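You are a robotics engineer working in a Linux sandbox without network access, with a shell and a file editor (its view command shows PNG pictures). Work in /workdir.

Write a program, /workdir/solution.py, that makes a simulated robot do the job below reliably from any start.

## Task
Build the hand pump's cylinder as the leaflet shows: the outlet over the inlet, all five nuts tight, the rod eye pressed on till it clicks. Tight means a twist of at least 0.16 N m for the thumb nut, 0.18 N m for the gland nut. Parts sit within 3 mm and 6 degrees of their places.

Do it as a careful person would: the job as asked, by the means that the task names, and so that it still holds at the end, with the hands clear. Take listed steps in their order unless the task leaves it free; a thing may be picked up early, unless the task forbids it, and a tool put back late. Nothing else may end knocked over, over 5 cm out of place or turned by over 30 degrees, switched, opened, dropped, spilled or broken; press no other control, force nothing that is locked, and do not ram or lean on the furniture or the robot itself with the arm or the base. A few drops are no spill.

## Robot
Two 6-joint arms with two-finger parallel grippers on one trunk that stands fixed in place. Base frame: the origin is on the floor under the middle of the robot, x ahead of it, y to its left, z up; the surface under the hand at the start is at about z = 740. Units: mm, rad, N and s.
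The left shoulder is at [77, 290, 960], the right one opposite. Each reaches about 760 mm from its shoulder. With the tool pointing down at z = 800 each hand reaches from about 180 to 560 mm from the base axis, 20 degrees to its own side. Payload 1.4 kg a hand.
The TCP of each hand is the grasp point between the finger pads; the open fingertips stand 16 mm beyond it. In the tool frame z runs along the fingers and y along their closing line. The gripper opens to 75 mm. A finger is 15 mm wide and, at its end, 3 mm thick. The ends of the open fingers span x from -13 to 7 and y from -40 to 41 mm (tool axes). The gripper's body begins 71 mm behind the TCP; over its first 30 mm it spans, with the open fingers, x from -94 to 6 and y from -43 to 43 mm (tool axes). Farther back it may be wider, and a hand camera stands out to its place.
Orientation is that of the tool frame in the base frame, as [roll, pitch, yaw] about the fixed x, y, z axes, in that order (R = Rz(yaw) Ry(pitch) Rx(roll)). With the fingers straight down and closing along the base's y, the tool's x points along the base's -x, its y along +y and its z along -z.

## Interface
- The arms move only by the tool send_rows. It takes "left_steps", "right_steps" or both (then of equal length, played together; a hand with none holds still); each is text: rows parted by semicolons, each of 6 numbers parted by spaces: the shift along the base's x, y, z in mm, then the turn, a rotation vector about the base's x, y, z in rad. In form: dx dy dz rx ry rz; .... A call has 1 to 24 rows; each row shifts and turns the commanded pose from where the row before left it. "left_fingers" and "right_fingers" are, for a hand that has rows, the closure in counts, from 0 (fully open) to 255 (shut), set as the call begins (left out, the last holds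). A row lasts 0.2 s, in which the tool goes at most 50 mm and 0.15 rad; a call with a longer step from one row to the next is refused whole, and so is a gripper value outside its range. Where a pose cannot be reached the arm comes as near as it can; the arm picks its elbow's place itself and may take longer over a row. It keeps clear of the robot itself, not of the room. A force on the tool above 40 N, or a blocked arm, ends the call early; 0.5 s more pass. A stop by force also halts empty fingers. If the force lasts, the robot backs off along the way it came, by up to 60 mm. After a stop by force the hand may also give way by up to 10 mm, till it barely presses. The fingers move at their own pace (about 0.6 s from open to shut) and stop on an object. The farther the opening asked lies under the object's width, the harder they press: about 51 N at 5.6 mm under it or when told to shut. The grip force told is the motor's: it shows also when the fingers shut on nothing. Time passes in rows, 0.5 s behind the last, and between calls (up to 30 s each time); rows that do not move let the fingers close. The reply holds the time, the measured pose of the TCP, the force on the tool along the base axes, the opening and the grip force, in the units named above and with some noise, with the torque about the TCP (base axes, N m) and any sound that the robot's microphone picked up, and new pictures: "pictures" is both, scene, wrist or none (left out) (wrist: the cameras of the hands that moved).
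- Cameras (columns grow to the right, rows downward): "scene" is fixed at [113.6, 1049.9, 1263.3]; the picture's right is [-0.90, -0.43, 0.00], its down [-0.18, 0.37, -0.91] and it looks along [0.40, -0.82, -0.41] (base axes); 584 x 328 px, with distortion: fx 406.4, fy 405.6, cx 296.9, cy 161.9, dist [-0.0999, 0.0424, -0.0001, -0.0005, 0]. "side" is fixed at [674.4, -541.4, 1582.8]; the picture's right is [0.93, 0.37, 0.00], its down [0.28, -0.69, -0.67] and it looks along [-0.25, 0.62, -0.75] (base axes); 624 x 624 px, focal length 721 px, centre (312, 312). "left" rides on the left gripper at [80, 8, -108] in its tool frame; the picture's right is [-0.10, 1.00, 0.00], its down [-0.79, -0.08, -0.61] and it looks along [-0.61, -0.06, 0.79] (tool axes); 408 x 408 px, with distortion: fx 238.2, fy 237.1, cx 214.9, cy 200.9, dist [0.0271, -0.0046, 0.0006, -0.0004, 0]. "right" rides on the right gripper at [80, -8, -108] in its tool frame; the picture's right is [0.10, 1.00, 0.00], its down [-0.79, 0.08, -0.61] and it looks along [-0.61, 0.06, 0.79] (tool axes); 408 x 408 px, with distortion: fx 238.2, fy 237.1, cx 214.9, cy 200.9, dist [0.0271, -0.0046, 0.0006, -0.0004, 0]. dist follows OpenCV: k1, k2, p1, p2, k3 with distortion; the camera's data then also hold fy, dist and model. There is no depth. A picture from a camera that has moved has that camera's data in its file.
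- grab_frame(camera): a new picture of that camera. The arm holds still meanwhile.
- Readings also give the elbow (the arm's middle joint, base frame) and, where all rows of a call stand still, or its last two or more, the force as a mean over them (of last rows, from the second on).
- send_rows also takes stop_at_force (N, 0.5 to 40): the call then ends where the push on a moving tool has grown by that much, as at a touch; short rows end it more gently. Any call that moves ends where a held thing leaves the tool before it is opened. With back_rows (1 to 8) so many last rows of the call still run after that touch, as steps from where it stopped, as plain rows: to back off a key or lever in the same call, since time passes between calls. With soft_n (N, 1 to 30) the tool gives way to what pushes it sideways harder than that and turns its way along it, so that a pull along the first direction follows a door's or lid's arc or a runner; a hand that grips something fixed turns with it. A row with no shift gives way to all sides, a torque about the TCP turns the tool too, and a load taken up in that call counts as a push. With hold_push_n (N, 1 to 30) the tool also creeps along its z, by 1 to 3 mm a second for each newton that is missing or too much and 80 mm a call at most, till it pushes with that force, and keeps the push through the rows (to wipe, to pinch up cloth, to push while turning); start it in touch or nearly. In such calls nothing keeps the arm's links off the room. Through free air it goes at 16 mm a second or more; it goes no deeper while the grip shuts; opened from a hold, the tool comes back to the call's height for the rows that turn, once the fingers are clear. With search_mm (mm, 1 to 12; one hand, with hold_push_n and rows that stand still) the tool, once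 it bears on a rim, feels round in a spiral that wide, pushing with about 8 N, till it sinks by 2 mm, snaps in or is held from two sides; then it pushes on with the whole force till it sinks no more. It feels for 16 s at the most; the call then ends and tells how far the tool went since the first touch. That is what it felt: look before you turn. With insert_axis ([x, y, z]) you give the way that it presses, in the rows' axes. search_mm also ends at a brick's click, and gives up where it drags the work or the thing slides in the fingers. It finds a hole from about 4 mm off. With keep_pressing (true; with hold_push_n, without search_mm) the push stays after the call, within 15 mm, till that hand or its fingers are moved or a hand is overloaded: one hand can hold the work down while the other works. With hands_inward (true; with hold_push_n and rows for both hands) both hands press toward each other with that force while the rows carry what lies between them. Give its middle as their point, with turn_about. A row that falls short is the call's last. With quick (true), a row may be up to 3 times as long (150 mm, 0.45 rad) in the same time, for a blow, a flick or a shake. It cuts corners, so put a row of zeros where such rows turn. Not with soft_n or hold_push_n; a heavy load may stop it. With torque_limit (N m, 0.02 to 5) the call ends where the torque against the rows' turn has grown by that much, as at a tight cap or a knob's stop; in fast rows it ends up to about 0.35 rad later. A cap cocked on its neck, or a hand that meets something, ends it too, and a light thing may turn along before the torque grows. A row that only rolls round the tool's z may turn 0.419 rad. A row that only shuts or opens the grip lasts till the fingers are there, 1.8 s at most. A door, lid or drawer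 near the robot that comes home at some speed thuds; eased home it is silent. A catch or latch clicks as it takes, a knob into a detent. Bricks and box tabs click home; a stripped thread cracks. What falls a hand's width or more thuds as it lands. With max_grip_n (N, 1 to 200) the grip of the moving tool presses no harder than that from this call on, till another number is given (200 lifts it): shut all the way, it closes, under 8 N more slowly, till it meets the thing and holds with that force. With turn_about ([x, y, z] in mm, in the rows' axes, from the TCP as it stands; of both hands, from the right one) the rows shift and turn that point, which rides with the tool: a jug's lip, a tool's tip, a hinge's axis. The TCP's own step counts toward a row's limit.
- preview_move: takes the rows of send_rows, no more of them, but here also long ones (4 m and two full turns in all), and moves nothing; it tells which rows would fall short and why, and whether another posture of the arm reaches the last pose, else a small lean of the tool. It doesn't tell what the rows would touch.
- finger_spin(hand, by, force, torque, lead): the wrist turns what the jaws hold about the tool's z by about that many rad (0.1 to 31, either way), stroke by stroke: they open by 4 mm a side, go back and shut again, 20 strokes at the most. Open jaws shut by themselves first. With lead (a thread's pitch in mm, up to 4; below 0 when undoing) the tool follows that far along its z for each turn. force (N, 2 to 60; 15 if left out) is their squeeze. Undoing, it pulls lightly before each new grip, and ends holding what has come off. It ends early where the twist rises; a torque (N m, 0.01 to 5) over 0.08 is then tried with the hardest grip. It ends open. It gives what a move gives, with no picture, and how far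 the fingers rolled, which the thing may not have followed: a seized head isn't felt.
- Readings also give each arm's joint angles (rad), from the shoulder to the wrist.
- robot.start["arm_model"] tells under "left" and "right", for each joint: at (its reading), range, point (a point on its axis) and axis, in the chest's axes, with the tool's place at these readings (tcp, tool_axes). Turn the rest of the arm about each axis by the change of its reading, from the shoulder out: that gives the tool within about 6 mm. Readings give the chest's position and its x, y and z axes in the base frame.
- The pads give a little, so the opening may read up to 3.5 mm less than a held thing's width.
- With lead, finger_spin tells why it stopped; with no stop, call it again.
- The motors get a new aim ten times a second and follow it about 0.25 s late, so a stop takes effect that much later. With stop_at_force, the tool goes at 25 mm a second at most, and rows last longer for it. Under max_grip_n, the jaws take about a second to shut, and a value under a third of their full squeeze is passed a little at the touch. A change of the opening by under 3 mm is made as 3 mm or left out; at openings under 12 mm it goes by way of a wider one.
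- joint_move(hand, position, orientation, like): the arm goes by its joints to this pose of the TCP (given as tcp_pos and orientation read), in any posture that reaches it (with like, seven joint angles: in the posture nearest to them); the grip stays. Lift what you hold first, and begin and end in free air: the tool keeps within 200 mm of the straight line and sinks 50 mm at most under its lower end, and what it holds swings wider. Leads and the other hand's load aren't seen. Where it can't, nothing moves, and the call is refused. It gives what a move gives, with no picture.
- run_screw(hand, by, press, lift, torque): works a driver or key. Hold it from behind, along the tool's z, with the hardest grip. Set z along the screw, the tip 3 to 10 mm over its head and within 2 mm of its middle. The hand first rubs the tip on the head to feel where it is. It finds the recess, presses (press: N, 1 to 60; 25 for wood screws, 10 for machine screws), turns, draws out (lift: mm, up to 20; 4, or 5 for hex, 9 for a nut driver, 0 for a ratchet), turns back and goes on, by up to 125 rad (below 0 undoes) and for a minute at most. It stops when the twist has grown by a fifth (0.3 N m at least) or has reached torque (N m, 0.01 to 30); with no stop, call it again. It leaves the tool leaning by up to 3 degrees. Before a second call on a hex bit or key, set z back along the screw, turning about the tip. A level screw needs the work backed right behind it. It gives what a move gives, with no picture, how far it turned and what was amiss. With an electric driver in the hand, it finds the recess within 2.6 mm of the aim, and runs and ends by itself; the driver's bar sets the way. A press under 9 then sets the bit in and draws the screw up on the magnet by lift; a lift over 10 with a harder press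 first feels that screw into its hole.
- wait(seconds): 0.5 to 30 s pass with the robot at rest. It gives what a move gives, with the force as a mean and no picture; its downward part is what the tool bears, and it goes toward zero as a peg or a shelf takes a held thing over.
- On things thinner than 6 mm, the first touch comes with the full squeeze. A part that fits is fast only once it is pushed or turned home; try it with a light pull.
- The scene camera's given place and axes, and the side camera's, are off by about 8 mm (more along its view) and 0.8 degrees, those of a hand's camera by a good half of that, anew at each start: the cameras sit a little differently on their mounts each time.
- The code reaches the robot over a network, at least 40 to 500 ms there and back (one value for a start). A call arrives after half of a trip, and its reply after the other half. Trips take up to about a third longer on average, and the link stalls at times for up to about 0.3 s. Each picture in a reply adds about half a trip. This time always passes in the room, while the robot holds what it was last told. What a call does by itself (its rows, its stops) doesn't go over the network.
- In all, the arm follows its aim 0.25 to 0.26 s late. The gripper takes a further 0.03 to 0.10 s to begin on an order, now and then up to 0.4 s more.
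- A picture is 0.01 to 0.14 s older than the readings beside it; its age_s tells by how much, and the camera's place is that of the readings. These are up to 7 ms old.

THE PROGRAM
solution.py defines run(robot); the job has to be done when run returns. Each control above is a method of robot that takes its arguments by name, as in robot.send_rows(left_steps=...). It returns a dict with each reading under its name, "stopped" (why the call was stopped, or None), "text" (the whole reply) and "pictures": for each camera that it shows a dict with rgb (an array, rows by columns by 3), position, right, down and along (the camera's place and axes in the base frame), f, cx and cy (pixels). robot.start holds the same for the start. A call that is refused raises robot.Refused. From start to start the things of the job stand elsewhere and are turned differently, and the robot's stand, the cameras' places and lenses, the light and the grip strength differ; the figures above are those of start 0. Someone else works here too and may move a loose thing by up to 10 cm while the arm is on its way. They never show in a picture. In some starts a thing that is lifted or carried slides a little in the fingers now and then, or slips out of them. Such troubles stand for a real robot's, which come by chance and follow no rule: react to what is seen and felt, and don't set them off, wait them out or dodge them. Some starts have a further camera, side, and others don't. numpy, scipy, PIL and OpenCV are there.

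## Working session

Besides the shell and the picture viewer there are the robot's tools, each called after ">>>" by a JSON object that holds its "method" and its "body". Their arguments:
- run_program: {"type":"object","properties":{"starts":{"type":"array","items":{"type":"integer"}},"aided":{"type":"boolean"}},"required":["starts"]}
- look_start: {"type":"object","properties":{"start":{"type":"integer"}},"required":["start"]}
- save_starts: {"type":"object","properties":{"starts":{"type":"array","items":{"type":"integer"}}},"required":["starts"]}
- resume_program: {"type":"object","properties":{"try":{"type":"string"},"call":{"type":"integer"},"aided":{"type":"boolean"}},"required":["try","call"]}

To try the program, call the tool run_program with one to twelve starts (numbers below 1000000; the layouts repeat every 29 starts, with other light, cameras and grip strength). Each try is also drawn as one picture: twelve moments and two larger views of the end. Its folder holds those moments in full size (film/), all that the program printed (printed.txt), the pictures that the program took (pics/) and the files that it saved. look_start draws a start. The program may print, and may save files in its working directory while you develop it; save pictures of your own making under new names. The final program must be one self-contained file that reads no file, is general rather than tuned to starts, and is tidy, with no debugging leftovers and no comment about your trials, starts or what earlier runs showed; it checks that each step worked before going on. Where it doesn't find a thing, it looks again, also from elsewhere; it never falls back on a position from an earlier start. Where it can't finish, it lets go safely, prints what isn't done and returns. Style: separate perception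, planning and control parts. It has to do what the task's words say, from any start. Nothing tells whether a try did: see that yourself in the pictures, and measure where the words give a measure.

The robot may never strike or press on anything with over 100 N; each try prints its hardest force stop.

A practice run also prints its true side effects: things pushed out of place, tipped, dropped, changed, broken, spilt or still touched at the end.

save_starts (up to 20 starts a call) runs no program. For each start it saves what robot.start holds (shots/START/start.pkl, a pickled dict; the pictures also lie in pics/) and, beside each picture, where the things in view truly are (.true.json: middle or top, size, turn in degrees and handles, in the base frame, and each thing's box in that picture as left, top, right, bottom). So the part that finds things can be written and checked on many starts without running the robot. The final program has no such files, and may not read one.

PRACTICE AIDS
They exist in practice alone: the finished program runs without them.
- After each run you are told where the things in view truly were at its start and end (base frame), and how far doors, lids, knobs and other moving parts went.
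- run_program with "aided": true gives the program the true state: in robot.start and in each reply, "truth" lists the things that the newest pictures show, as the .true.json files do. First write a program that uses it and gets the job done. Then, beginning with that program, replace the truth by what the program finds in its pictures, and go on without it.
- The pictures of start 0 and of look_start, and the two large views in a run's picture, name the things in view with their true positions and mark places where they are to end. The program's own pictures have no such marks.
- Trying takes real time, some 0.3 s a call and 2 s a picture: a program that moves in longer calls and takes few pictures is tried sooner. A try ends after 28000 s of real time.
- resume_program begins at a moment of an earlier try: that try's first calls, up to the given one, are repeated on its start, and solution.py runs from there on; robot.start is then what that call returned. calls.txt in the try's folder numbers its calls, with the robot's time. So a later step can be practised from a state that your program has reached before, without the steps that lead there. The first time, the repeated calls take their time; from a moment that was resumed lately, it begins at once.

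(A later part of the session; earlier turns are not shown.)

```bash
cd /workdir; cat src/e_plan.py
```

```text
# ======================================================================================
# Planning: clearance, paths, viewpoints, grasps and the moves of parts
# ======================================================================================

MAIN = "left"  # the hand that builds; the other one hands parts on by way of the table

# How a part is taken: the point between the pads (y > 0: by its wall), its width there,
# how far the fingertips go past that point, and the squeeze. The foot is taken by a rod.
Grip = namedtuple("Grip", "point width depth squeeze")
GRIPS = {
    "foot": Grip((0, 0, 150), 5.6, 9, 60),
    "ball": Grip((0, 0, 9.3), 19, 4.5, 25),
    "barrel seal": Grip((0, 25.7, 2), 5.4, 3.0, 15),
    "barrel": Grip((0, 0, 108), 54, 7, 45),
    "piston": Grip((0, 0, 135), 10, 10, 50),
    "disc": Grip((0, 0, 2), 38, 3.0, 12),
    "head": Grip((0, 0, 28.5), 20, 8, 60),
    "thumb nut": Grip((0, 0, 9.5), 22, 5.5, 35),
    "gland seal": Grip((0, 0, 2.5), 20, 2.5, 12),
    "gland nut": Grip((0, 0, 10), 29, 6.5, 35),
    "buffer": Grip((0, 0, 5.5), 24, 3.5, 18),
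    "eye": Grip((0, 0, 9), 18, 6, 50),
    "lump": Grip((0, 0, 9), 32, 5, 20),
}
AZIMUTHS = np.radians(np.arange(-180, 180, 10.0))
SLANTS = np.radians([0, 10, -10, 20, -20, 30, -30, 38, 45, 50, 57, -57, 70, -70, 80, 90, -90, 110, -110, -122, -135])
STAND = [block((-200, 170), (-440, 440), (0, 862)), block((-200, 95), (-150, 150), (0, 955))] + [
    Tube(74, -200, 40, frame=pose(arm_base(hand))) for hand in SIDE]
PARK = {hand: pose(arm_base(hand) + [188, 69 * side, 10], tool_axes(0.35 * side)) for hand, side in SIDE.items()}
JOINT_MARGIN = 0.035  # kept from the limits, for the commands that lead the joints
TRAVEL_MARGIN, HOVER, LANE, MOVE_PRICE = 12.0, 32.0, 76.0, 1.5

# A pose for a part, reached from so far above; slant prices the fingers' angle to the part's axis.
Goal = namedtuple("Goal", "pose rise price slant", defaults=(HOVER, 0.0, 0.0))
Holds = namedtuple("Holds", "cost tools opening")  # each by slant and azimuth
Grasp = namedtuple("Grasp", "hand start hold opening rise")  # the part's pose: start as it lies, hold in the tool


class Mishap(Exception):
    """A step cannot be planned or did not work."""


def link_spheres(hand, q):
    """Spheres along the arm's links, for each row of joint angles."""
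    points = chain(hand, q)[0]
    t = np.linspace(0, 1, 6)[:, None]
    centres = np.concatenate([points[..., a, None, :] * (1 - t) + points[..., a + 1, None, :] * t
                              for a in (2, 3)], -2)
    return centres, np.full(centres.shape[-2], 45.0)


def robot_distance(hand, centres, radii):
    """The least distance of spheres from the trunk and from the other arm, which is parked."""
    links = link_spheres(OTHER[hand], joints_for(OTHER[hand], PARK[OTHER[hand]]))[0]
    palm = apply(PARK[OTHER[hand]], [[0, 0, -10], [-44, 0, -70], [40, 0, -115], [-44, 0, -140]])
    gaps = norm(centres[..., None, :] - np.vstack([links, palm])).min(-1) - 85
    trunk = np.min([part.distance(centres.reshape(-1, 3)) for part in STAND], 0).reshape(gaps.shape)
    return (np.minimum(gaps, trunk) - radii).min(-1)


def sweep(a, b):
    """About how far the hand goes between two sets of joint angles."""
    return abs(b - a) @ [500, 450, 400, 250, 220, 70]


def lane_distance(points, start, ends):
    """How near level points come to the lines from a start to each of the ends."""
    way, offsets = (ends - start)[..., None, :2], (points - start)[:, :2]
    length = norm(way) + 1e-6
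    gone = np.clip((offsets * way).sum(-1) / length, np.minimum(25, length), length)
    return norm(offsets - way * (gone / length)[..., None])


class Paths:
    """Where an arm can be, and how it gets there. Like all planning it moves nothing."""

    def __init__(self, world):
        self.world, self.random = world, np.random.default_rng(1)

    def joints(self, hand, T):
        return self.world.arms[hand].joints(T)

    def obstacle_distance(self, points, skip):
        distance = np.min([points[:, 2] - TABLE] + [solid.distance(points) for solid in self.world.fixtures], 0)
        x, y, z = points.T.copy()
        for thing in self.world.things:
            if thing not in skip and thing.carrier not in skip:
                T = self.world.pose_of(thing)
                extent = apply(T, thing.surface)
                low, high = extent.min(0) - 60, extent.max(0) + [60, 60, 25 + 35 * (extent[:, 2].max() > TABLE + 60)]
                near = np.flatnonzero((z < high[2]) & (x > low[0]) & (x < high[0]) & (y > low[1]) & (y < high[1]))
                if len(near):
                    local = apply(inverse(T), points[near])
                    distance[near] = np.min([distance[near]] + [s.distance(local) for s in thing.shapes], 0)
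        return distance

    def clearance(self, hand, q, width, skip=(), carried=None):
        """For each row of joint angles, how far hand, arm and carried points stay from all else.

        The fingertips may come close to what lies under them.
        """
        q = np.atleast_2d(q)
        if len(q) > 100:
            return np.concatenate([self.clearance(hand, half, width, skip, carried) for half in np.array_split(q, 2)])
        if not len(q):
            return np.zeros(0)
        spheres, tools = hand_spheres(hand, round(width)), self.world.arms[hand].tool(q)
        skip = list(skip) + self.world.held_by(hand)
        if carried is not None:
            spheres = np.vstack([spheres, np.c_[carried, np.zeros(len(carried))]])
        links, link_radii = link_spheres(hand, q)
        centres = np.concatenate([apply(tools, spheres[:, :3]), links], 1)
        radii = np.r_[spheres[:, 3], link_radii]
        gaps = self.obstacle_distance(centres.reshape(-1, 3), skip).reshape(len(q), -1) - radii
        tips = np.flatnonzero(spheres[:, 2] > 5)
        raised = self.obstacle_distance(centres[:, tips].reshape(-1, 3) + 9 * EZ, skip).reshape(len(q), -1)
        gaps[:, tips] = np.where(gaps[:, tips] > 0.2, raised, gaps[:, tips] - 0.2)
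        coarse = np.r_[0, np.flatnonzero(radii > 15), np.flatnonzero(radii == 6)[::5]]
        return np.minimum(gaps.min(1), robot_distance(hand, centres[:, coarse], radii[coarse]))

    def route(self, hand, start, goal, width, lowest=TABLE):
        """Joint angles to pass through from start to goal, clear of everything; loads stay over the table."""
        held, model = self.world.held_by(hand), self.world.arms[hand]
        carried = apply(held[0].local, held[0].surface) if held else None
        ends = np.minimum(self.clearance(hand, [start, goal], width, carried=carried) - 1, TRAVEL_MARGIN)
        lowest = min(lowest, model.tool(np.array([start, goal]))[:, 2, 3].min()) - 8

        def is_clear(a, b):
            q = a + np.linspace(0, 1, 2 + int(sweep(a, b) / 18))[:, None] * (b - a)
            needed = np.minimum(np.minimum(ends[0] + 0.05 * sweep(start, q), ends[1] + 0.05 * sweep(goal, q)),
                                TRAVEL_MARGIN)
            return (model.tool(q)[:, 2, 3] > lowest).all() and (
                self.clearance(hand, q, width, carried=carried) >= needed).all()

        nodes, known = np.array([start, goal]), {}
        for scatter in (0.0, 0.12, 0.25, 0.4, 0.6):
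            if scatter:
                t = self.random.choice([0, 0, 0.3, 0.5, 0.7, 1, 1], (80, 1))
                new = start + t * (goal - start) + scatter * self.random.normal([0, -0.8, 0, 0, 0, 0], 0.7, (80, 6))
                new = np.vstack([self.joints(hand, shifted(model.tool(nodes[:2]), 250 * scatter * EZ)), new])
                new = new[joint_room(new) > JOINT_MARGIN]
                if held and scatter < 0.5:
                    new = new[self.world.room_at(origin(model.tool(new))) > 30]
                nodes = np.vstack([nodes, new[self.clearance(hand, new, width, carried=carried) > 16][:20]])
            lengths = sweep(nodes[:, None], nodes[None]) + 40
            for _ in range(70):
                for (i, j), clear in known.items():
                    lengths[i, j] = lengths[j, i] = lengths[i, j] if clear else np.inf
                before = shortest_path(lengths, indices=1, return_predecessors=True)[1]
                if before[0] < 0:
                    break
                order = [0]
                while order[-1] != 1:
                    order.append(before[order[-1]])
                for leg in zip(order, order[1:]):
                    if leg not in known:
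                        known[leg] = is_clear(*nodes[list(leg)])
                    if not known[leg]:
                        break
                else:
                    return nodes[order]
        raise Mishap(f"no clear path for the {hand} arm")

    def viewpoint(self, point, eyes, hands, lowest, slope=0.6, distance=200.0):
        """The hand and joint angles for a look at a point: at about this slope, and not from where the eyes were."""
        turns = np.array(list(itertools.product(np.arange(-1.6, 1.7, 0.4), np.arange(-0.6, 1.0, 0.2), (-0.4, 0, 0.4))))
        spots = np.array([[30, 0, 60], [20, 0, 100], [5, 0, 140], [-50, 0, 130], [-20, 0, 200], [-90, 0, 200],
                          [-60, 0, 280], [-170, 0, 260]], float)  # where the point lies in the tool frame
        options = []
        for hand in hands:
            yaw = heading(hand, point)
            R = about(about(EZ, yaw) @ EX, turns[:, 2]) @ tool_axes(yaw, turns[:, 1], turns[:, 0])
            tools = (pose(point, R)[:, None] @ pose(-spots)).reshape(-1, 4, 4)
            q, rays = self.joints(hand, tools), origin(tools @ self.world.arms[hand].mount()) - point
            cost = (abs(norm(rays) - distance) / 70 + 2.5 * abs(np.arccos(unit(rays)[:, 2]) - slope)
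                    + sweep(self.world.readings[hand].joints, q) / 700
                    + sum(3 * np.exp(-(norm(unit(rays) - unit(eye - point)) / 0.45) ** 2) for eye in eyes))
            able = (joint_room(q) > JOINT_MARGIN) & (tools[:, 2, 3] > lowest) & (rays[:, 2] + point[2] > lowest)
            options += [(cost[i], hand, q[i], point + rays[i]) for i in np.flatnonzero(able)]
        hidden = []
        for _, hand, q, eye in sorted(options, key=lambda option: option[0])[:400]:
            if self.clearance(hand, q, 75)[0] > 20:
                if not self.world.screened(point, eye):
                    return hand, q
                hidden.append((hand, q))
        if hidden:
            return hidden[0]
        raise Mishap("no place to look from")


class Planner(Paths):
    """Which part goes where next, and how it is held."""

    def __init__(self, world):
        super().__init__(world)
        self.site = None  # where the foot is still to go

    def columns(self, hand, tools, rise):
        """The joint angles on the way straight down to each tool pose, and the cost of these postures."""
        q = self.joints(hand, shifted(tools[..., None, :, :], np.array([0, 0.15, 0.45, 1])[:, None] * rise * EZ))
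        room = joint_room(q).min(-1)
        cost = 3 * np.exp(-abs(room) / 0.06) + 0.6 * abs(q[..., 0, 4] - np.pi / 2) + 0.2 * abs(q[..., 0, 5])
        return q, np.where(room > JOINT_MARGIN, cost, np.inf)

    def crowding(self, hand, q, width, skip):
        """The cost of how near each such way down comes to other things."""
        gap = self.clearance(hand, q[:, 0], width, skip)
        for level in range(1, q.shape[1]):
            gap[gap > 1.5] = np.minimum(gap[gap > 1.5], self.clearance(hand, q[gap > 1.5, level], width, skip))
        return np.where(gap > 1.5, 6 * np.exp(-abs(gap) / 3.5), np.inf)

    def holds(self, hand, kind, goal, skip):
        """The ways to hold a part that is at a goal. Of a round part only the best at each slant is sought."""
        grip, T = GRIPS[kind], goal.pose
        level = np.arctan2(T[2, 1], T[2, 0]) if abs(T[2, 2]) < 0.99 else 0.0
        azimuth, slant = np.meshgrid(AZIMUTHS + level, SLANTS)
        R, points = axes(T) @ tool_axes(azimuth, slant), apply(T, about(EZ, azimuth) @ np.array(grip.point, float))
        down = np.maximum(-R[..., 2, 2], 0.01)
        along = -0.5 - np.clip(R[..., 2, 0] / 0.5, -1, 1) * (4 if grip.depth < 4 else 1.5)
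        corner = np.minimum(*((x - along) * R[..., 2, 0] for x in FINGER[0, 1:3]))
        floor = T[2, 3] + 18.8 if kind == "head" else self.world.floor_under(points)
        depth = np.minimum(grip.depth, (points[..., 2] + corner - floor - 0.8) / down)
        tools = pose(points, R) @ pose(np.stack([-along, 0 * along, depth - 16], -1))
        q, posture = self.columns(hand, tools, goal.rise)
        posture += 0.8 * (1 - down) + 3 * abs(R[..., 2, 1]) + goal.slant * slant ** 2
        lowest = (apply(tools, [[83, 0, -116], [-88, 0, -55], [-58, 0, -40]])[..., 2] - [22, 3, 2]).min(-1)
        pending = np.isfinite(posture) & (down > 0.1) & (abs(R[..., 2, 1]) < 0.36) & (depth > 0) & (lowest > TABLE)
        cost, opening, batch = np.full(posture.shape, np.inf), np.zeros(posture.shape), 1
        while pending.any():
            now = pending & (np.argsort(np.argsort(np.where(pending, posture, np.inf))) < batch)
            pending &= ~now
            for spare, price in ((14, 0.0), (7, 0.7)):
                now &= cost > posture + price
                new = posture[now] + price + self.crowding(hand, q[now], grip.width + spare, skip)
                opening[now] = np.where(new < cost[now], grip.width + spare, opening[now])
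                cost[now] = np.minimum(new, cost[now])
            if kind not in KEYED:
                pending &= posture < cost.min(1, keepdims=True) - 0.5
            batch *= 4
        return Holds(cost, tools, opening)

    def resting_goal(self, kind, T, price=0.0):
        """A pose on the table, reached from above the part's top."""
        top = apply(T, SURFACE[kind])[:, 2].max() - apply(T, GRIPS[kind].point)[2]
        return Goal(T, max(HOVER, top + GRIPS[kind].depth + 14), price)

    def free_places(self, thing, hand, radius, count, reach=390):
        """Places for a part, clear of all else and of the foot's way, that suit this hand and the main one."""
        world, places = self.world, GRID[::6, ::6].reshape(-1, 3)
        others = np.vstack([apply(world.pose_of(other), other.surface) for other in world.things
                            if other is not thing and other.kind != "board"] + [world.rack()]
                           + [solid.surface(10.0) for solid in world.fixtures])
        foot = origin(world.the("foot").local)
        pump = foot if self.site is None else self.site
        gap = np.min([KDTree(others[:, :2]).query(places[:, :2])[0], abs(world.off_board(places)) + 8,
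                      world.room_at(places) - 20, lane_distance(places, foot, pump) - LANE], 0) - radius
        tall = KDTree(np.vstack([others[others[:, 2] > TABLE + 60], pump + ROD_PLACES])[:, :2]).query(places[:, :2])[0]
        shadow = lane_distance(pump[None], arm_base(MAIN), places)[:, 0]
        cost = (sum(((reach_of(name, places) - reach) / 90) ** 2 for name in {hand, MAIN})
                + 3 * np.exp(-abs(gap) / 20) + 10 * np.exp(-tall / 45) + 6 * np.exp(-shadow / 50)
                + 2 * np.exp((250 - places[:, 0]) / 30) + norm(places - world.middle_of(thing)) / 500)
        cost[gap < 15], found = np.inf, []
        while len(found) < count and np.isfinite(cost.min()):
            found.append(places[cost.argmin()])
            cost[norm(places - found[-1]) < 55] = np.inf
        return found

    def stopovers(self, thing, hands, tilt):
        """Goals on the table for a part with its axis at this angle, in degrees, to the vertical."""
        kind, lying = thing.kind, 0 < tilt < 180
        turns = np.arange(0, 360, 45 if lying else 90 if kind in KEYED else 360)
        radius = norm((SURFACE[kind] - MIDDLE[kind]) * [1, 1, lying]).max()
        places = [place for hand in hands for reach in ((440, 520) if tilt else (390,))
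                  for place in self.free_places(thing, hand, radius, 1 if lying else 2 if kind in KEYED else 4, reach)]
        return [self.resting_goal(kind, self.world.resting(kind, R, place), tilt / 30) for place in places
                for R in about(EZ, np.radians(turns)) @ about(EY, np.radians(tilt))]

    def refuges(self, thing, hand):
        """Goals for putting a held part down: as it can rest, or else as it is turned now."""
        R = axes(self.world.pose_of(thing))
        return [goal for tilt in RESTS.get(thing.kind, (0,)) for goal in self.stopovers(thing, [hand], tilt)] + [
            self.resting_goal(thing.kind, self.world.resting(thing.kind, R, place), 20.0)
            for place in self.free_places(thing, hand, norm(thing.surface - MIDDLE[thing.kind]).max(), 3)]

    def next_move(self, thing, goals=(), skip=()):
        """The first move on the cheapest way to the goals, or, without goals, out of the way.

        Gives the grasp, and the stopover on the table if the part cannot go there at once.
        """
        kind, T, skip = thing.kind, self.world.pose_of(thing), [thing, *skip]
        flipped = T @ pose(2 * MIDDLE[kind], about(EX, np.pi))
        starts = [self.resting_goal(kind, S) for S in [T] + [flipped] * int(kind in TWO_WAY and tilt_of(T) > 0.5)]
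        nodes, holds, costs = [], [], []

        def include(new, hands):
            for node in new:
                nodes.append(node)
                holds.append({hand: self.holds(hand, kind, node, skip) for hand in hands})
                cost = np.array([holds[-1][hand].cost if hand in hands else holds[-1][MAIN].cost + np.inf for hand in SIDE])
                if kind == "ball" and new is goals:
                    cost[:] = cost.min((1, 2), keepdims=True)
                costs.append(cost if kind in KEYED else cost.min(2, keepdims=True))

        include(starts, SIDE)
        include(goals, [MAIN])
        takers = [hand for hand in SIDE if any(np.isfinite(found[hand].cost).any() for found in holds[:len(starts)])]
        best, fixed = (np.inf,), len(nodes)
        for stage, tilt in enumerate((None,) + RESTS.get(kind, (0,)) if takers else ()):
            if tilt is not None:
                include(self.stopovers(thing, takers, tilt), {MAIN, *takers})
            flat = np.array(costs).reshape(len(nodes), -1)
            legs = np.array([(row + flat).min(1) for row in flat]) + MOVE_PRICE * (2 if kind == "ball" else 1)
            to_go = np.array([node.price + (0 if goals else found[MAIN].cost.min()) for node, found in zip(nodes, holds)])
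            to_go[:len(starts)] = to_go[fixed if goals else len(nodes):] = np.inf
            for _ in range(3 if goals else 0):
                to_go[fixed:] = np.minimum(to_go, (legs + to_go).min(1))[fixed:]
            total = (legs + to_go)[:len(starts)]
            best = total.min(), *np.unravel_index(total.argmin(), total.shape)
            if best[0] < 4.5 + 7 * stage:
                break
        if not np.isfinite(best[0]):
            raise Mishap(f"no way to move the {kind}")
        _, start, end = best
        both = np.array([holds[start][hand].cost for hand in SIDE]) + costs[end]
        side, *way = np.unravel_index(both.argmin(), both.shape)
        hand, way = list(SIDE)[side], tuple(way)
        found, S = holds[start][hand], starts[start].pose
        self.dbg = best[0], np.degrees(SLANTS[way[0]]), found.cost[way]
        grasp = Grasp(hand, S, inverse(found.tools[way]) @ S, found.opening[way], starts[start].rise)
        return grasp, nodes[end] if end >= fixed else None

    def placing(self, hand, thing, goals):
        """The best of the goals for a part as it is held now, turned about the vertical as suits the arm."""
        best = np.inf, None
        for goal in goals:
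            spins = np.zeros(1) if thing.kind in KEYED or 0.5 < tilt_of(goal.pose) < 2.6 else AZIMUTHS
            rolls = np.zeros(1) if thing.kind in KEYED or len(spins) > 1 else AZIMUTHS
            poses = pose(origin(goal.pose), about(EZ, spins) @ axes(goal.pose) @ about(EZ, rolls))
            q, cost = self.columns(hand, shifted(poses @ inverse(thing.local), 3 * EZ), goal.rise - 3)
            able = np.isfinite(cost)
            cost[able] += goal.price + np.maximum(*(self.crowding(hand, q[able], GRIPS[thing.kind].width + spare, [thing])
                                                    for spare in (-2, 7)))
            if cost.min() < best[0]:
                best = cost.min(), goal._replace(pose=poses[cost.argmin()])
        if best[1] is None:
            raise Mishap(f"the {thing.kind} cannot be placed as it is held")
        return best[1]

    def taking_cost(self, thing, skip=()):
        goal = self.resting_goal(thing.kind, self.world.pose_of(thing))
        return min(self.holds(hand, thing.kind, goal, [thing, *skip]).cost.min() for hand in SIDE)

    def site_cost(self, places):
        """How ill a place suits the building: it must be on the table, and the arm must reach high over it."""
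        r, room = reach_of(MAIN, places), self.world.room_at(places)
        cost = (((r - 315) / 30) ** 4 + (np.maximum(85 - room, 0) / 16) ** 2 + 3 * np.exp((250 - places[..., 0]) / 15)
                + 3 * np.maximum(-0.45 - heading(MAIN, places), 0))
        return np.where((room > 38) & (r < 385), cost, np.inf)

    def choose_site(self):
        """Sets where the foot is to go, if anywhere; gives the parts in its way, the easiest first."""
        world, start = self.world, origin(self.world.the("foot").local)
        places = GRID[::3, ::3].reshape(-1, 3)
        places = places[self.site_cost(places) < 40]
        lanes = start + np.linspace(0.3, 1, 8)[:, None, None] * (places - start)
        places = places[(world.off_board(lanes) > LANE).all(0)]
        cost, blocked, prices = self.site_cost(places) + norm(places - start) / 100 + 4, {}, {}
        for solid in world.fixtures:
            cost[solid.distance(places) < 150] = np.inf
        for thing in world.loose():
            points = apply(thing.local, thing.surface)
            shadow = places + 45 * unit((places - arm_base(MAIN)) * [1, 1, 0])
            blocked[thing] = ((lane_distance(points, start, places).min(1) < LANE)
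                              | (norm((shadow - world.middle_of(thing))[:, :2]) < 105))
            if blocked[thing].any():
                prices[thing] = min(self.taking_cost(thing), 25) + (4 if thing.kind in LARGE else 2.5)
                cost += prices[thing] * blocked[thing]
        if not len(places) or cost.min() >= self.site_cost(start):
            self.site = None
            return []
        self.site = places[cost.argmin()]
        return sorted((thing for thing in blocked if blocked[thing][cost.argmin()]), key=prices.get)

    def towing_grasp(self):
        """The grasp of a leading rod by which the foot is drawn to its site."""
        foot, best = self.world.the("foot"), (np.inf, None)
        way = (self.site - origin(foot.local)) * [1, 1, 0]
        for place in ROD_PLACES:
            trailing = 1 - unit(axes(foot.local) @ place) @ unit(way)
            if trailing < 0.9:
                rod = foot.local @ pose(place)
                here = self.holds(MAIN, "foot", Goal(rod, 42.0, slant=1.5), [])
                cost = here.cost + self.holds(MAIN, "foot", Goal(shifted(rod, way), 42.0), [foot]).cost + 6 * trailing
                at = np.unravel_index(cost.argmin(), cost.shape)
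                if cost[at] < best[0]:
                    self.dbg = cost[at], np.degrees(SLANTS[at[0]]), trailing
                    best = cost[at], Grasp(MAIN, foot.local, inverse(here.tools[at]) @ foot.local, here.opening[at], 42.0)
        if best[1] is None:
            raise Mishap("no way to move the foot")
        return best[1]

    def seat_goals(self, kind, place):
        """Where a part may be let go in the pump; one that is dropped in goes as low as the rods allow."""
        seat, foot = SEATS[kind], self.world.the("foot").local
        heights = seat.release + (np.arange(0, 40, 5) if kind in DROPPED else np.zeros(1))
        return [Goal(foot @ pose(place + z * EZ), seat.above - z, (z - seat.release) / 12, seat.slant) for z in heights]
```

```bash
cd /workdir; cat src/f_control.py src/g_hands.py
```

```text
# ======================================================================================
# Control: moving a soft arm whose joints stick
# ======================================================================================

STIFFNESS = np.array([80.0, 80.0, 80.0, 40.0, 10.0, 10.0])  # N m per rad between command and reading
SHAKE = np.array([0.009, 0.026, 0.024, 0.018, 0.018, 0.017])  # just enough to free each joint


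def read_pose(reply, hand):
    return pose(reply[hand + "_tcp_pos"], Rotation.from_euler("xyz", reply[hand + "_orientation"]).as_matrix())


def row_lengths(hand, q, speed, spin):
    """How many rows each step of a joint path takes at so many mm and rad a row."""
    T = forward(hand, q)
    turns = turn_vector(axes(T[1:]) @ np.swapaxes(axes(T[:-1]), -1, -2))
    return np.maximum(norm(np.diff(origin(T), axis=0)) / speed, norm(turns) / spin)


def paced(hand, corners, speed, spin=0.125):
    """One set of joint angles a row along a path, easing out at its end."""
    q = np.vstack([np.linspace(a, b, 6, endpoint=False) for a, b in zip(corners, corners[1:])] + [corners[-1]])
    done = np.r_[0, np.cumsum(np.maximum(row_lengths(hand, q, speed, spin), norm(np.diff(q, axis=0)) / 0.2) + 1e-9)]
    left, step = [0.0], min(1.0, 2.5 / speed)
    while left[-1] + step < done[-1]:
        left.append(left[-1] + step)
        step = min(1.0, 2.5 * step)
    return np.stack([np.interp(done[-1] - np.array(left[::-1]), done, joint) for joint in q.T], -1)


class Arm:
    """Drives one arm. Each command leads the wanted joint angles by the friction learnt so far."""

    def __init__(self, robot, world, hand):
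        self.robot, self.world, self.hand, self.model = robot, world, hand, world.arms[hand]
        self.lead = np.array([[-6, -22, -18, -13, -13, -13], [6, 17, 15, 13, 13, 13]]) / 1000
        self.way, self.aim, self.view = np.ones(6), read_pose(robot.start, hand), None
        self.fits, self.heard = {}, ""
        self.take(robot.start)

    def take(self, reply):
        measured = read_pose(reply, self.hand)
        if "commanded pose is now the measured" in reply.get("text", ""):
            self.aim = measured
        q = joints_for(self.hand, measured)
        self.lag = np.nan_to_num(joints_for(self.hand, self.aim) - q)
        self.reply, self.width = reply, reply[self.hand + "_grip_width"]
        reading = Reading(q, np.tanh(self.lag / 0.005), self.width)
        self.world.note(self.hand, reading)
        if self.hand in (reply.get("pictures") or {}):
            self.view = View(self.hand, reply["pictures"][self.hand], reading)
            self.fits = self.world.observe(self.view)
        self.heard += "".join(line for line in reply.get("text", "").splitlines() if "heard" in line)

    def sees(self, thing):
        return is_good(self.fits.get(thing), thing.kind)

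    def tool(self):
        return self.world.pose_of(self.hand)

    def joints(self):
        reading = self.world.readings[self.hand]
        return reading.joints + self.model.values[self.model.BACKLASH] * reading.slack

    def send(self, commands, opening=None, look=False, **options):
        """Sends joint commands, one a row; gives why the robot stopped, if it did."""
        commands = np.clip(commands, JOINT_LOW, JOINT_HIGH)
        commands[:, 2] = np.maximum(commands[:, 2], 0.3)
        poses, stride = [self.aim], 3 if options.get("quick") else 1
        for T in forward(self.hand, commands):
            step = motion_between(poses[-1], T)
            count = 1 + int(max(norm(step[:3]) / 49, norm(step[3:]) / 0.148) / stride)
            poses += list(nudged(poses[-1], np.arange(1, count + 1)[:, None] / count * step))
        if opening is not None:
            options[self.hand + "_fingers"] = int(np.clip(round(255 * (1 - opening / 75)), 0, 255))
        for first in range(1, len(poses), 24):
            rows, aim = [], self.aim
            for T in poses[first:first + 24]:
                step = motion_between(aim, T)  # the robot keeps 0.1 mm and 0.01 degree of each step
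                step = np.r_[step[:3].round(1), np.radians(np.degrees(step[3:]).round(2))]
                rows.append(" ".join(f"{value:.7f}" for value in step))
                aim = nudged(aim, step)
            pictures = "wrist" if look and first + 24 >= len(poses) else "none"
            reply = self.robot.send_rows(**{self.hand + "_steps": ";".join(rows)}, pictures=pictures, **options)
            self.aim = aim
            self.take(reply)
            stopped = reply["stopped"]
            if "out of reach" in reply["text"]:
                self.hold_here()
                stopped = "out of reach"
            if stopped:
                if look:
                    self.take(self.robot.send_rows(**{self.hand + "_steps": "0 0 0 0 0 0"}, pictures="wrist"))
                return stopped
        return None

    def hold_here(self):
        """Makes the measured pose the commanded one."""
        self.aim = read_pose(self.reply, self.hand)
        self.take(self.robot.joint_move(hand=self.hand, position=list(origin(self.aim)),
                                        orientation=list(self.reply[self.hand + "_orientation"])))

    def led(self, path):
        """The commands for a joint path, and how far each joint has run since it last reversed."""
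        way, furthest, run, commands = self.way, self.joints(), np.zeros(6), []
        for q in path:
            ahead = (q - furthest) * way
            reverses = ahead < -0.002
            run = np.where(reverses, -ahead, run + np.maximum(ahead, 0))
            way, furthest = np.where(reverses, -way, way), np.where(reverses | (ahead > 0), q, furthest)
            lead = np.where(way > 0, self.lead[1], self.lead[0])
            commands.append(q + lead - self.model.values[self.model.BACKLASH] * way)
        self.way = way
        return np.array(commands), run

    def drive(self, path, free=True, look=False, force=0.0, **options):
        """Runs along a joint path, bearing down with a force. On a free way it learns the friction."""
        commands, run = self.led(path)
        commands -= force * jacobian(self.hand, path[-1])[2] / 1000 / STIFFNESS
        stopped = self.send(np.vstack([commands] + [commands[-1:]] * look), look=look, **options)
        side, joint = (self.way > 0).astype(int), np.arange(6)
        surprise = self.lag - self.lead[side, joint]
        if free and not stopped and abs(surprise).max() < 0.02:
            self.lead[side, joint] += 0.4 * np.clip(surprise, -0.008, 0.008) * (run > 0.012)
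        return stopped

    def reachable(self, poses):
        """The joint angles for a row of poses; at a joint's limit the tool leans instead."""
        q = self.model.joints(np.asarray(poses))
        for k in np.flatnonzero(joint_room(q) < 0.005):
            q[k] = self.model.nearest_joints(poses[k], q[k - 1] if k else self.joints())
        return q

    def straight(self, T):
        motion = motion_between(self.tool(), T)
        steps = np.linspace(0, 1, 2 + int(norm(motion[:3]) / 8 + norm(motion[3:]) / 0.08))
        return self.reachable(nudged(self.tool(), steps[:, None] * motion))

    def line(self, T, speed=12.0, **options):
        return self.drive(paced(self.hand, self.straight(T), speed), **options)

    def rise(self, height, speed=12.0, **options):
        return self.line(shifted(self.tool(), height * EZ), speed, **options)

    def poise(self, T, onward, **options):
        """Comes to a pose with each joint already running the way that the move onward needs."""
        q, ahead = self.reachable([T, onward])
        ahead = ahead - q
        way = np.where(abs(ahead) > 0.006, np.sign(ahead), [1, 1, -1, 1, 1, 1])
        run_up = way * [0.013, 0.016, 0.016, 0.02, 0.024, 0.02]
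        return self.drive(q - np.array([1, 1, 0.6, 0.25, 0])[:, None] * run_up, **options)

    def set_grip(self, opening, squeeze=None, look=False):
        options = {} if squeeze is None else {"max_grip_n": squeeze}
        self.send(joints_for(self.hand, self.aim)[None], opening, look, **options)

    def look(self):
        self.send(joints_for(self.hand, self.aim)[None], look=True)

    def press(self, poses, force, shake=0.0, **options):
        """Commands poses, one a row, with a force added, and shakes the joints so that they yield."""
        q = self.reachable(poses)
        push = jacobian(self.hand, q[-1])[:3].T @ force / 1000 / STIFFNESS
        swing = (-1.0) ** np.arange(len(q))[:, None] * np.minimum(1, np.arange(len(q))[::-1] / 3)[:, None]
        self.way = np.where(push != 0, np.sign(push), self.way)
        return self.send(q + push + self.lead.mean(0) + shake * swing * SHAKE * [1, 1, -1, 1, 1, 1], **options)



# ======================================================================================
# Control: looking round, taking and putting down
# ======================================================================================

# The tour of looks over the table, for the left arm: heading, reach, height, pitch, roll and lean.
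TOUR = np.array([(-0.95, 290, 975, -0.25, 0, 0), (-0.95, 330, 985, 0.3, 0, 0), (-0.95, 440, 970, 0.3, -0.2, 0),
                 (-0.65, 450, 970, 0.3, 0, 0), (-0.3, 430, 970, 0.3, 0.3, 0), (-0.55, 300, 970, -0.05, -1, 0.15),
                 (-0.35, 320, 985, 0.3, 0, 0), (-0.3, 260, 970, -0.3, 0.2, -0.25), (0, 270, 975, -0.05, 1, 0),
                 (0.25, 260, 985, 0.25, 0, 0), (0.6, 235, 985, 0.1, 0.3, 0)])
OVER_ALL, OVER_SMALL = TABLE + 205, TABLE + 62  # heights of the tool that clear parts not yet found


class Lookout:
    """Moves the arms about, one at a time, to find the parts."""

    def __init__(self, robot):
        self.world = World(MOUNTS)
        self.planner, self.finder = Planner(self.world), Finder(self.world)
        self.arms = {hand: Arm(robot, self.world, hand) for hand in SIDE}
        self.parked, self.last_seen = set(), None

    def go(self, hand, q, **options):
        arm, lowest = self.arms[hand], self.lowest() if self.world.missing() else TABLE
        corners = self.planner.route(hand, arm.joints(), q, max(arm.width, options.get("opening") or 0), lowest)
        self.parked.discard(hand)
        stopped = arm.drive(paced(hand, corners, 38.0), **options)
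        if stopped:
            raise Mishap(f"the {hand} arm was stopped on its way: {stopped}")

    def lowest(self):
        return OVER_ALL if set(LARGE) & set(self.world.missing()) else OVER_SMALL

    def park(self, hand):
        if hand not in self.parked:
            self.go(hand, self.planner.joints(hand, PARK[hand]))
            self.parked.add(hand)

    def travel(self, hand, T, **options):
        self.park(OTHER[hand])
        arm, q = self.arms[hand], self.planner.joints(hand, T)
        self.go(hand, q if joint_room(q) > 0.01 else arm.model.nearest_joints(T, np.where(np.isnan(q), arm.joints(), q)),
                **options)

    def view_from(self, hand, q):
        self.park(OTHER[hand])
        self.go(hand, q, opening=75, look=True)
        return self.arms[hand].view

    def tour(self, scatter=0.0):
        views = []
        for hand, side in SIDE.items():
            stops = TOUR + scatter * self.planner.random.normal(0, [0.15, 25, 10, 0.15, 0.4, 0.15], TOUR.shape)
            for yaw, reach, z, pitch, roll, lean in stops * [side, 1, 1, 1, side, side]:
                ahead = about(EZ, yaw) @ EX
                T = pose(arm_base(hand) * [1, 1, 0] + reach * ahead + z * EZ, about(ahead, lean) @ tool_axes(yaw, pitch, roll))
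                q = np.clip(self.planner.joints(hand, T), JOINT_LOW + 0.04, JOINT_HIGH - 0.04)
                if joint_room(q) > 0 and self.planner.clearance(hand, q, 75)[0] > 20:
                    views.append(self.view_from(hand, q))
        return views

    def views_of(self, point, count, earlier=(), hands=tuple(SIDE), lowest=None, **wishes):
        """So many views of a point from different sides; earlier ones that show it from near by count."""
        world = self.world
        views = [view for view in earlier if world.shows(view, point) and norm(origin(world.camera_of(view)) - point) < 250]
        while len(views) < count:
            eyes = [origin(world.camera_of(view)) for view in views]
            views.append(self.view_from(*self.planner.viewpoint(point, eyes, hands, lowest or self.lowest(), **wishes)))
        return views

    def survey(self):
        """Finds the board, the table's outline, the leaflet and the parts."""
        views = [arm.view for arm in self.arms.values()]
        for scatter in (0.0, 0.5, 0.5):
            if not self.world.every("board"):
                views = views[-12:] + self.tour(scatter)
                self.finder.balance(views)
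                self.finder.find_board(views)
        if not self.world.every("board"):
            raise Mishap("the parts board was not found")
        self.finder.map_table(views)
        self.identify(views)

    def identify(self, views, near=None):
        """Enters the missing parts that the views show, after a closer look at each."""
        world, finder = self.world, self.finder
        for kind in (kind for kind in LARGE if kind in world.missing()):
            for tilt in RESTS.get(kind, (0,)):
                guess = finder.guess_large(views, kind, (tilt,), near)
                log("  large", kind, tilt, guess.score, origin(guess.pose))
                if guess.score > (0.1 if kind == "barrel" else 0.18):
                    close = self.views_of(apply(guess.pose, MIDDLE[kind]), 2, distance=260, slope=0.8)
                    thing = finder.enter(views, guess)
                    fits = finder.review(close, [thing])
                    log("    fits", [fit.quality.round(2) for fit in fits])
                    if any(is_good(fit, kind) for fit in fits):
                        break
                    world.remove(thing)
        places, close = list(finder.spots(views)), []
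        while places and set(world.missing()) - set(LARGE):
            last = origin(world.camera_of(close[-1])) if close else arm_base(MAIN)
            place = places.pop(int(np.argmin(norm(np.array(places[:max(1, len(world.missing()))]) - last))))
            if not finder.explained(place):
                pair = self.views_of(place, 2, close)
                close = [view for view in close[-5:] if view not in pair] + pair
                guess = finder.guess_small(pair, place)
                log("  spot", place, [(g.kind, round(g.score, 2), g.pose is not None and int(np.degrees(tilt_of(g.pose)))) for g in finder.dbg[:3]])
                if guess.score > 0.36:
                    self.admit(pair, guess)

    def admit(self, views, guess):
        """Enters a small part, if need be in the stead of a less sure one of its kind."""
        world = self.world
        rivals = [thing for thing in world.loose() if thing.kind == guess.kind]
        if any(norm(world.middle_of(thing) - apply(guess.pose, MIDDLE[guess.kind])) < 12 for thing in world.things):
            return
        if guess.kind not in world.missing() and rivals and min(thing.score for thing in rivals) < guess.score - 0.1:
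            world.remove(min(rivals, key=lambda thing: thing.score))
        if guess.kind in world.missing():
            self.finder.enter(views, guess)

    def search(self, near=None):
        """Looks for the missing parts: round the place where one was last, then all over the table."""
        if near is not None:
            point = near * [1, 1, 0] + (TABLE + 10) * EZ
            self.identify(self.views_of(point, 3, distance=280), point)
        if self.world.missing():
            self.identify(self.tour(1.0))

    def find_foot(self):
        """Finds the foot anew after it has moved."""
        foot = self.world.the("foot")
        for count in (2, 4):
            views = self.views_of(origin(foot.local) + 50 * EZ, count, lowest=OVER_ALL, distance=300, slope=0.7)
            guess = self.finder.guess_large(views, "foot", near=origin(foot.local))
            log("  foot", guess.score, motion_between(foot.local, guess.pose))
            if guess.score > 0.25:
                self.world.place(foot, guess.pose, [2, 2, 0.3], 0.002, 0.05)
                if any(is_good(fit, "foot") for fit in self.finder.review(views, [foot])):
                    return
        raise Mishap("the foot is not where it was")


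class Hands(Lookout):
    """Takes parts, carries them and puts them down, with either arm."""

    def lose(self, thing, why):
        """Gives up what was known of a part's place."""
        self.last_seen = self.world.middle_of(thing)
        if thing.kind == "foot":
            thing.misses = 2
        else:
            self.world.remove(thing)
        raise Mishap(f"the {thing.kind} {why}")

    def descend(self, arm, goal, start, tolerance, attempts=3, look=False, slack=0.6):
        """Comes down to goal() from so far above, and again from there until it is near enough."""
        bias = np.zeros(3)
        for attempt in range(attempts):
            stopped = (arm.poise(shifted(goal(), bias + start * EZ), shifted(goal(), bias))
                       or arm.line(shifted(goal(), bias), 6.0, look=look))
            if stopped:
                raise Mishap(f"the {arm.hand} arm was stopped on its way down: {stopped}")
            miss = origin(arm.tool()) - origin(goal())
            log("    miss", miss)
            if max(norm(miss[:2]), abs(miss[2]) - slack) < tolerance * (1 + attempt / attempts) or attempt == attempts - 1:
                return miss
            bias -= np.clip(miss, -2, 2) / (attempt + 2)
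            arm.rise(start)

    def close_on(self, thing, grasp):
        """Comes down over a part, after seeing that it is there, and shuts the fingers on it."""
        arm, world, grip = self.arms[grasp.hand], self.world, GRIPS[thing.kind]

        def goal():
            return thing.local @ inverse(grasp.hold)

        thing.local = grasp.start
        world.loosen(thing, [1.5, 1.5, 0])
        self.travel(grasp.hand, shifted(goal(), grasp.rise * EZ), opening=grasp.opening, look=True)
        fit = arm.fits.get(thing)
        log("  hover", thing.kind, fit and (fit.quality.round(2), fit.surprise.round(1), fit.count))
        if thing.kind != "lump" and not arm.sees(thing):
            self.lose(thing, "is not where it was")
        miss = self.descend(arm, goal, 22, 1.6)
        if norm(miss) > 4:
            arm.rise(grasp.rise)
            self.lose(thing, "cannot be reached as it seemed")
        if thing.kind in SEALS and thing.local[2, 3] < world.floor_under(origin(thing.local)) + 3:
            arm.press([shifted(goal(), -0.8 * EZ)] * 5, -1.5 * EZ, 1.0)
        arm.set_grip(0, grip.squeeze)
        log("  width", arm.width)
        if not self.holds(arm, thing.kind):
            arm.set_grip(max(grasp.opening, arm.width + 6))
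            arm.rise(grasp.rise)
            self.lose(thing, "was not gripped")

    @staticmethod
    def holds(arm, kind):
        width = GRIPS[kind].width
        return 8 < arm.width < 40 if kind == "lump" else max(0.8 * width - 4, 0.7) < arm.width < width + 3

    def take(self, thing, grasp):
        arm, world = self.arms[grasp.hand], self.world
        self.close_on(thing, grasp)
        hold = inverse(arm.tool()) @ thing.local
        hold = pose(origin(hold), turn_between(hold[:3, 2], unit(hold[:3, 2] * [1, 0, 1])) @ axes(hold))
        hold[1, 3] = grasp.hold[1, 3]  # the pads square and centre it
        world.place(thing, hold, [0.8, 0.4, 0.7], [0.012, 0.012 + 0.05 * (tilt_of(thing.local) > 0.1)], 0.012, grasp.hand)
        arm.rise(HOVER, 8.0, look=True, free=False)
        fit = arm.fits.get(thing)
        log("  held", fit and (fit.quality.round(2), fit.surprise.round(1), fit.count), motion_between(hold, thing.local), arm.width)
        self.check_hold(arm, thing)

    def check_hold(self, arm, thing):
        if not self.holds(arm, thing.kind):
            self.lose(thing, "slipped out of the fingers")

    def carry(self, thing, goals):
        """Brings a held part over the best of the goals; gives that goal."""
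        arm = self.arms[thing.carrier]
        goal = self.planner.placing(arm.hand, thing, goals)
        self.travel(arm.hand, shifted(goal.pose, goal.rise * EZ) @ inverse(thing.local), look=True)
        self.check_hold(arm, thing)
        return goal

    def put(self, thing, goals):
        """Sets a held part down on the table, and sees that it stays there."""
        arm, world = self.arms[thing.carrier], self.world
        goal = self.carry(thing, goals)
        arm.line(shifted(goal.pose, 2 * EZ) @ inverse(thing.local), 6.0, free=False)
        arm.press([shifted(goal.pose, z * EZ) @ inverse(thing.local) for z in (1, 0.5, 0, 0, 0, 0)], -1.0 * EZ, 1.0)
        self.check_hold(arm, thing)
        landed = world.resting(thing.kind, axes(goal.pose), world.middle_of(thing))
        log("  put", motion_between(goal.pose, world.pose_of(thing)))
        arm.set_grip(max(arm.width, GRIPS[thing.kind].width) + 10)
        world.place(thing, landed, [1.5, 1.5, 0.2], 0.002, 0.05)
        arm.rise(goal.rise, 8.0, look=True, free=False)
        if thing.kind == "lump" or not arm.sees(thing):
            self.lose(thing, "is to be looked for where it was put")

    def move(self, thing, goals=(), nested=False):
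        """Takes a part that can go to the goals at once, and says so; else brings it a move nearer to that."""
        try:
            grasp, stopover = self.planner.next_move(thing, goals)
        except Mishap:
            if nested:
                raise
            return self.work_free(thing)
        log("move", thing.kind, grasp.hand, np.array(self.planner.dbg), "from", origin(thing.local), int(np.degrees(tilt_of(thing.local))), "to", stopover and origin(stopover.pose))
        self.take(thing, grasp)
        if stopover:
            self.put(thing, [stopover])
        return stopover is None

    def work_free(self, thing):
        """For a part with no square grasp: moves a neighbour away, or takes the part anyhow."""
        world, planner, middle = self.world, self.planner, self.world.middle_of(thing)
        for other in sorted(world.loose(), key=lambda other: norm(world.middle_of(other) - middle))[1:5]:
            if np.isfinite(planner.taking_cost(thing, [other])) and np.isfinite(planner.taking_cost(other)):
                return self.move(other, nested=True)
        if thing.kind not in LARGE and thing.kind not in SEALS:
            lump = world.add("lump", pose(), 1.0, 0.0)
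            for lift in (0, 3, 6):
                lump.local = pose(middle * [1, 1, 0] + (world.floor_under(middle) + lift) * EZ)
                if np.isfinite(planner.taking_cost(lump, [thing])):
                    world.remove(thing)
                    return self.move(lump, nested=True)
            world.remove(lump)
        raise Mishap(f"the {thing.kind} cannot be reached")
```

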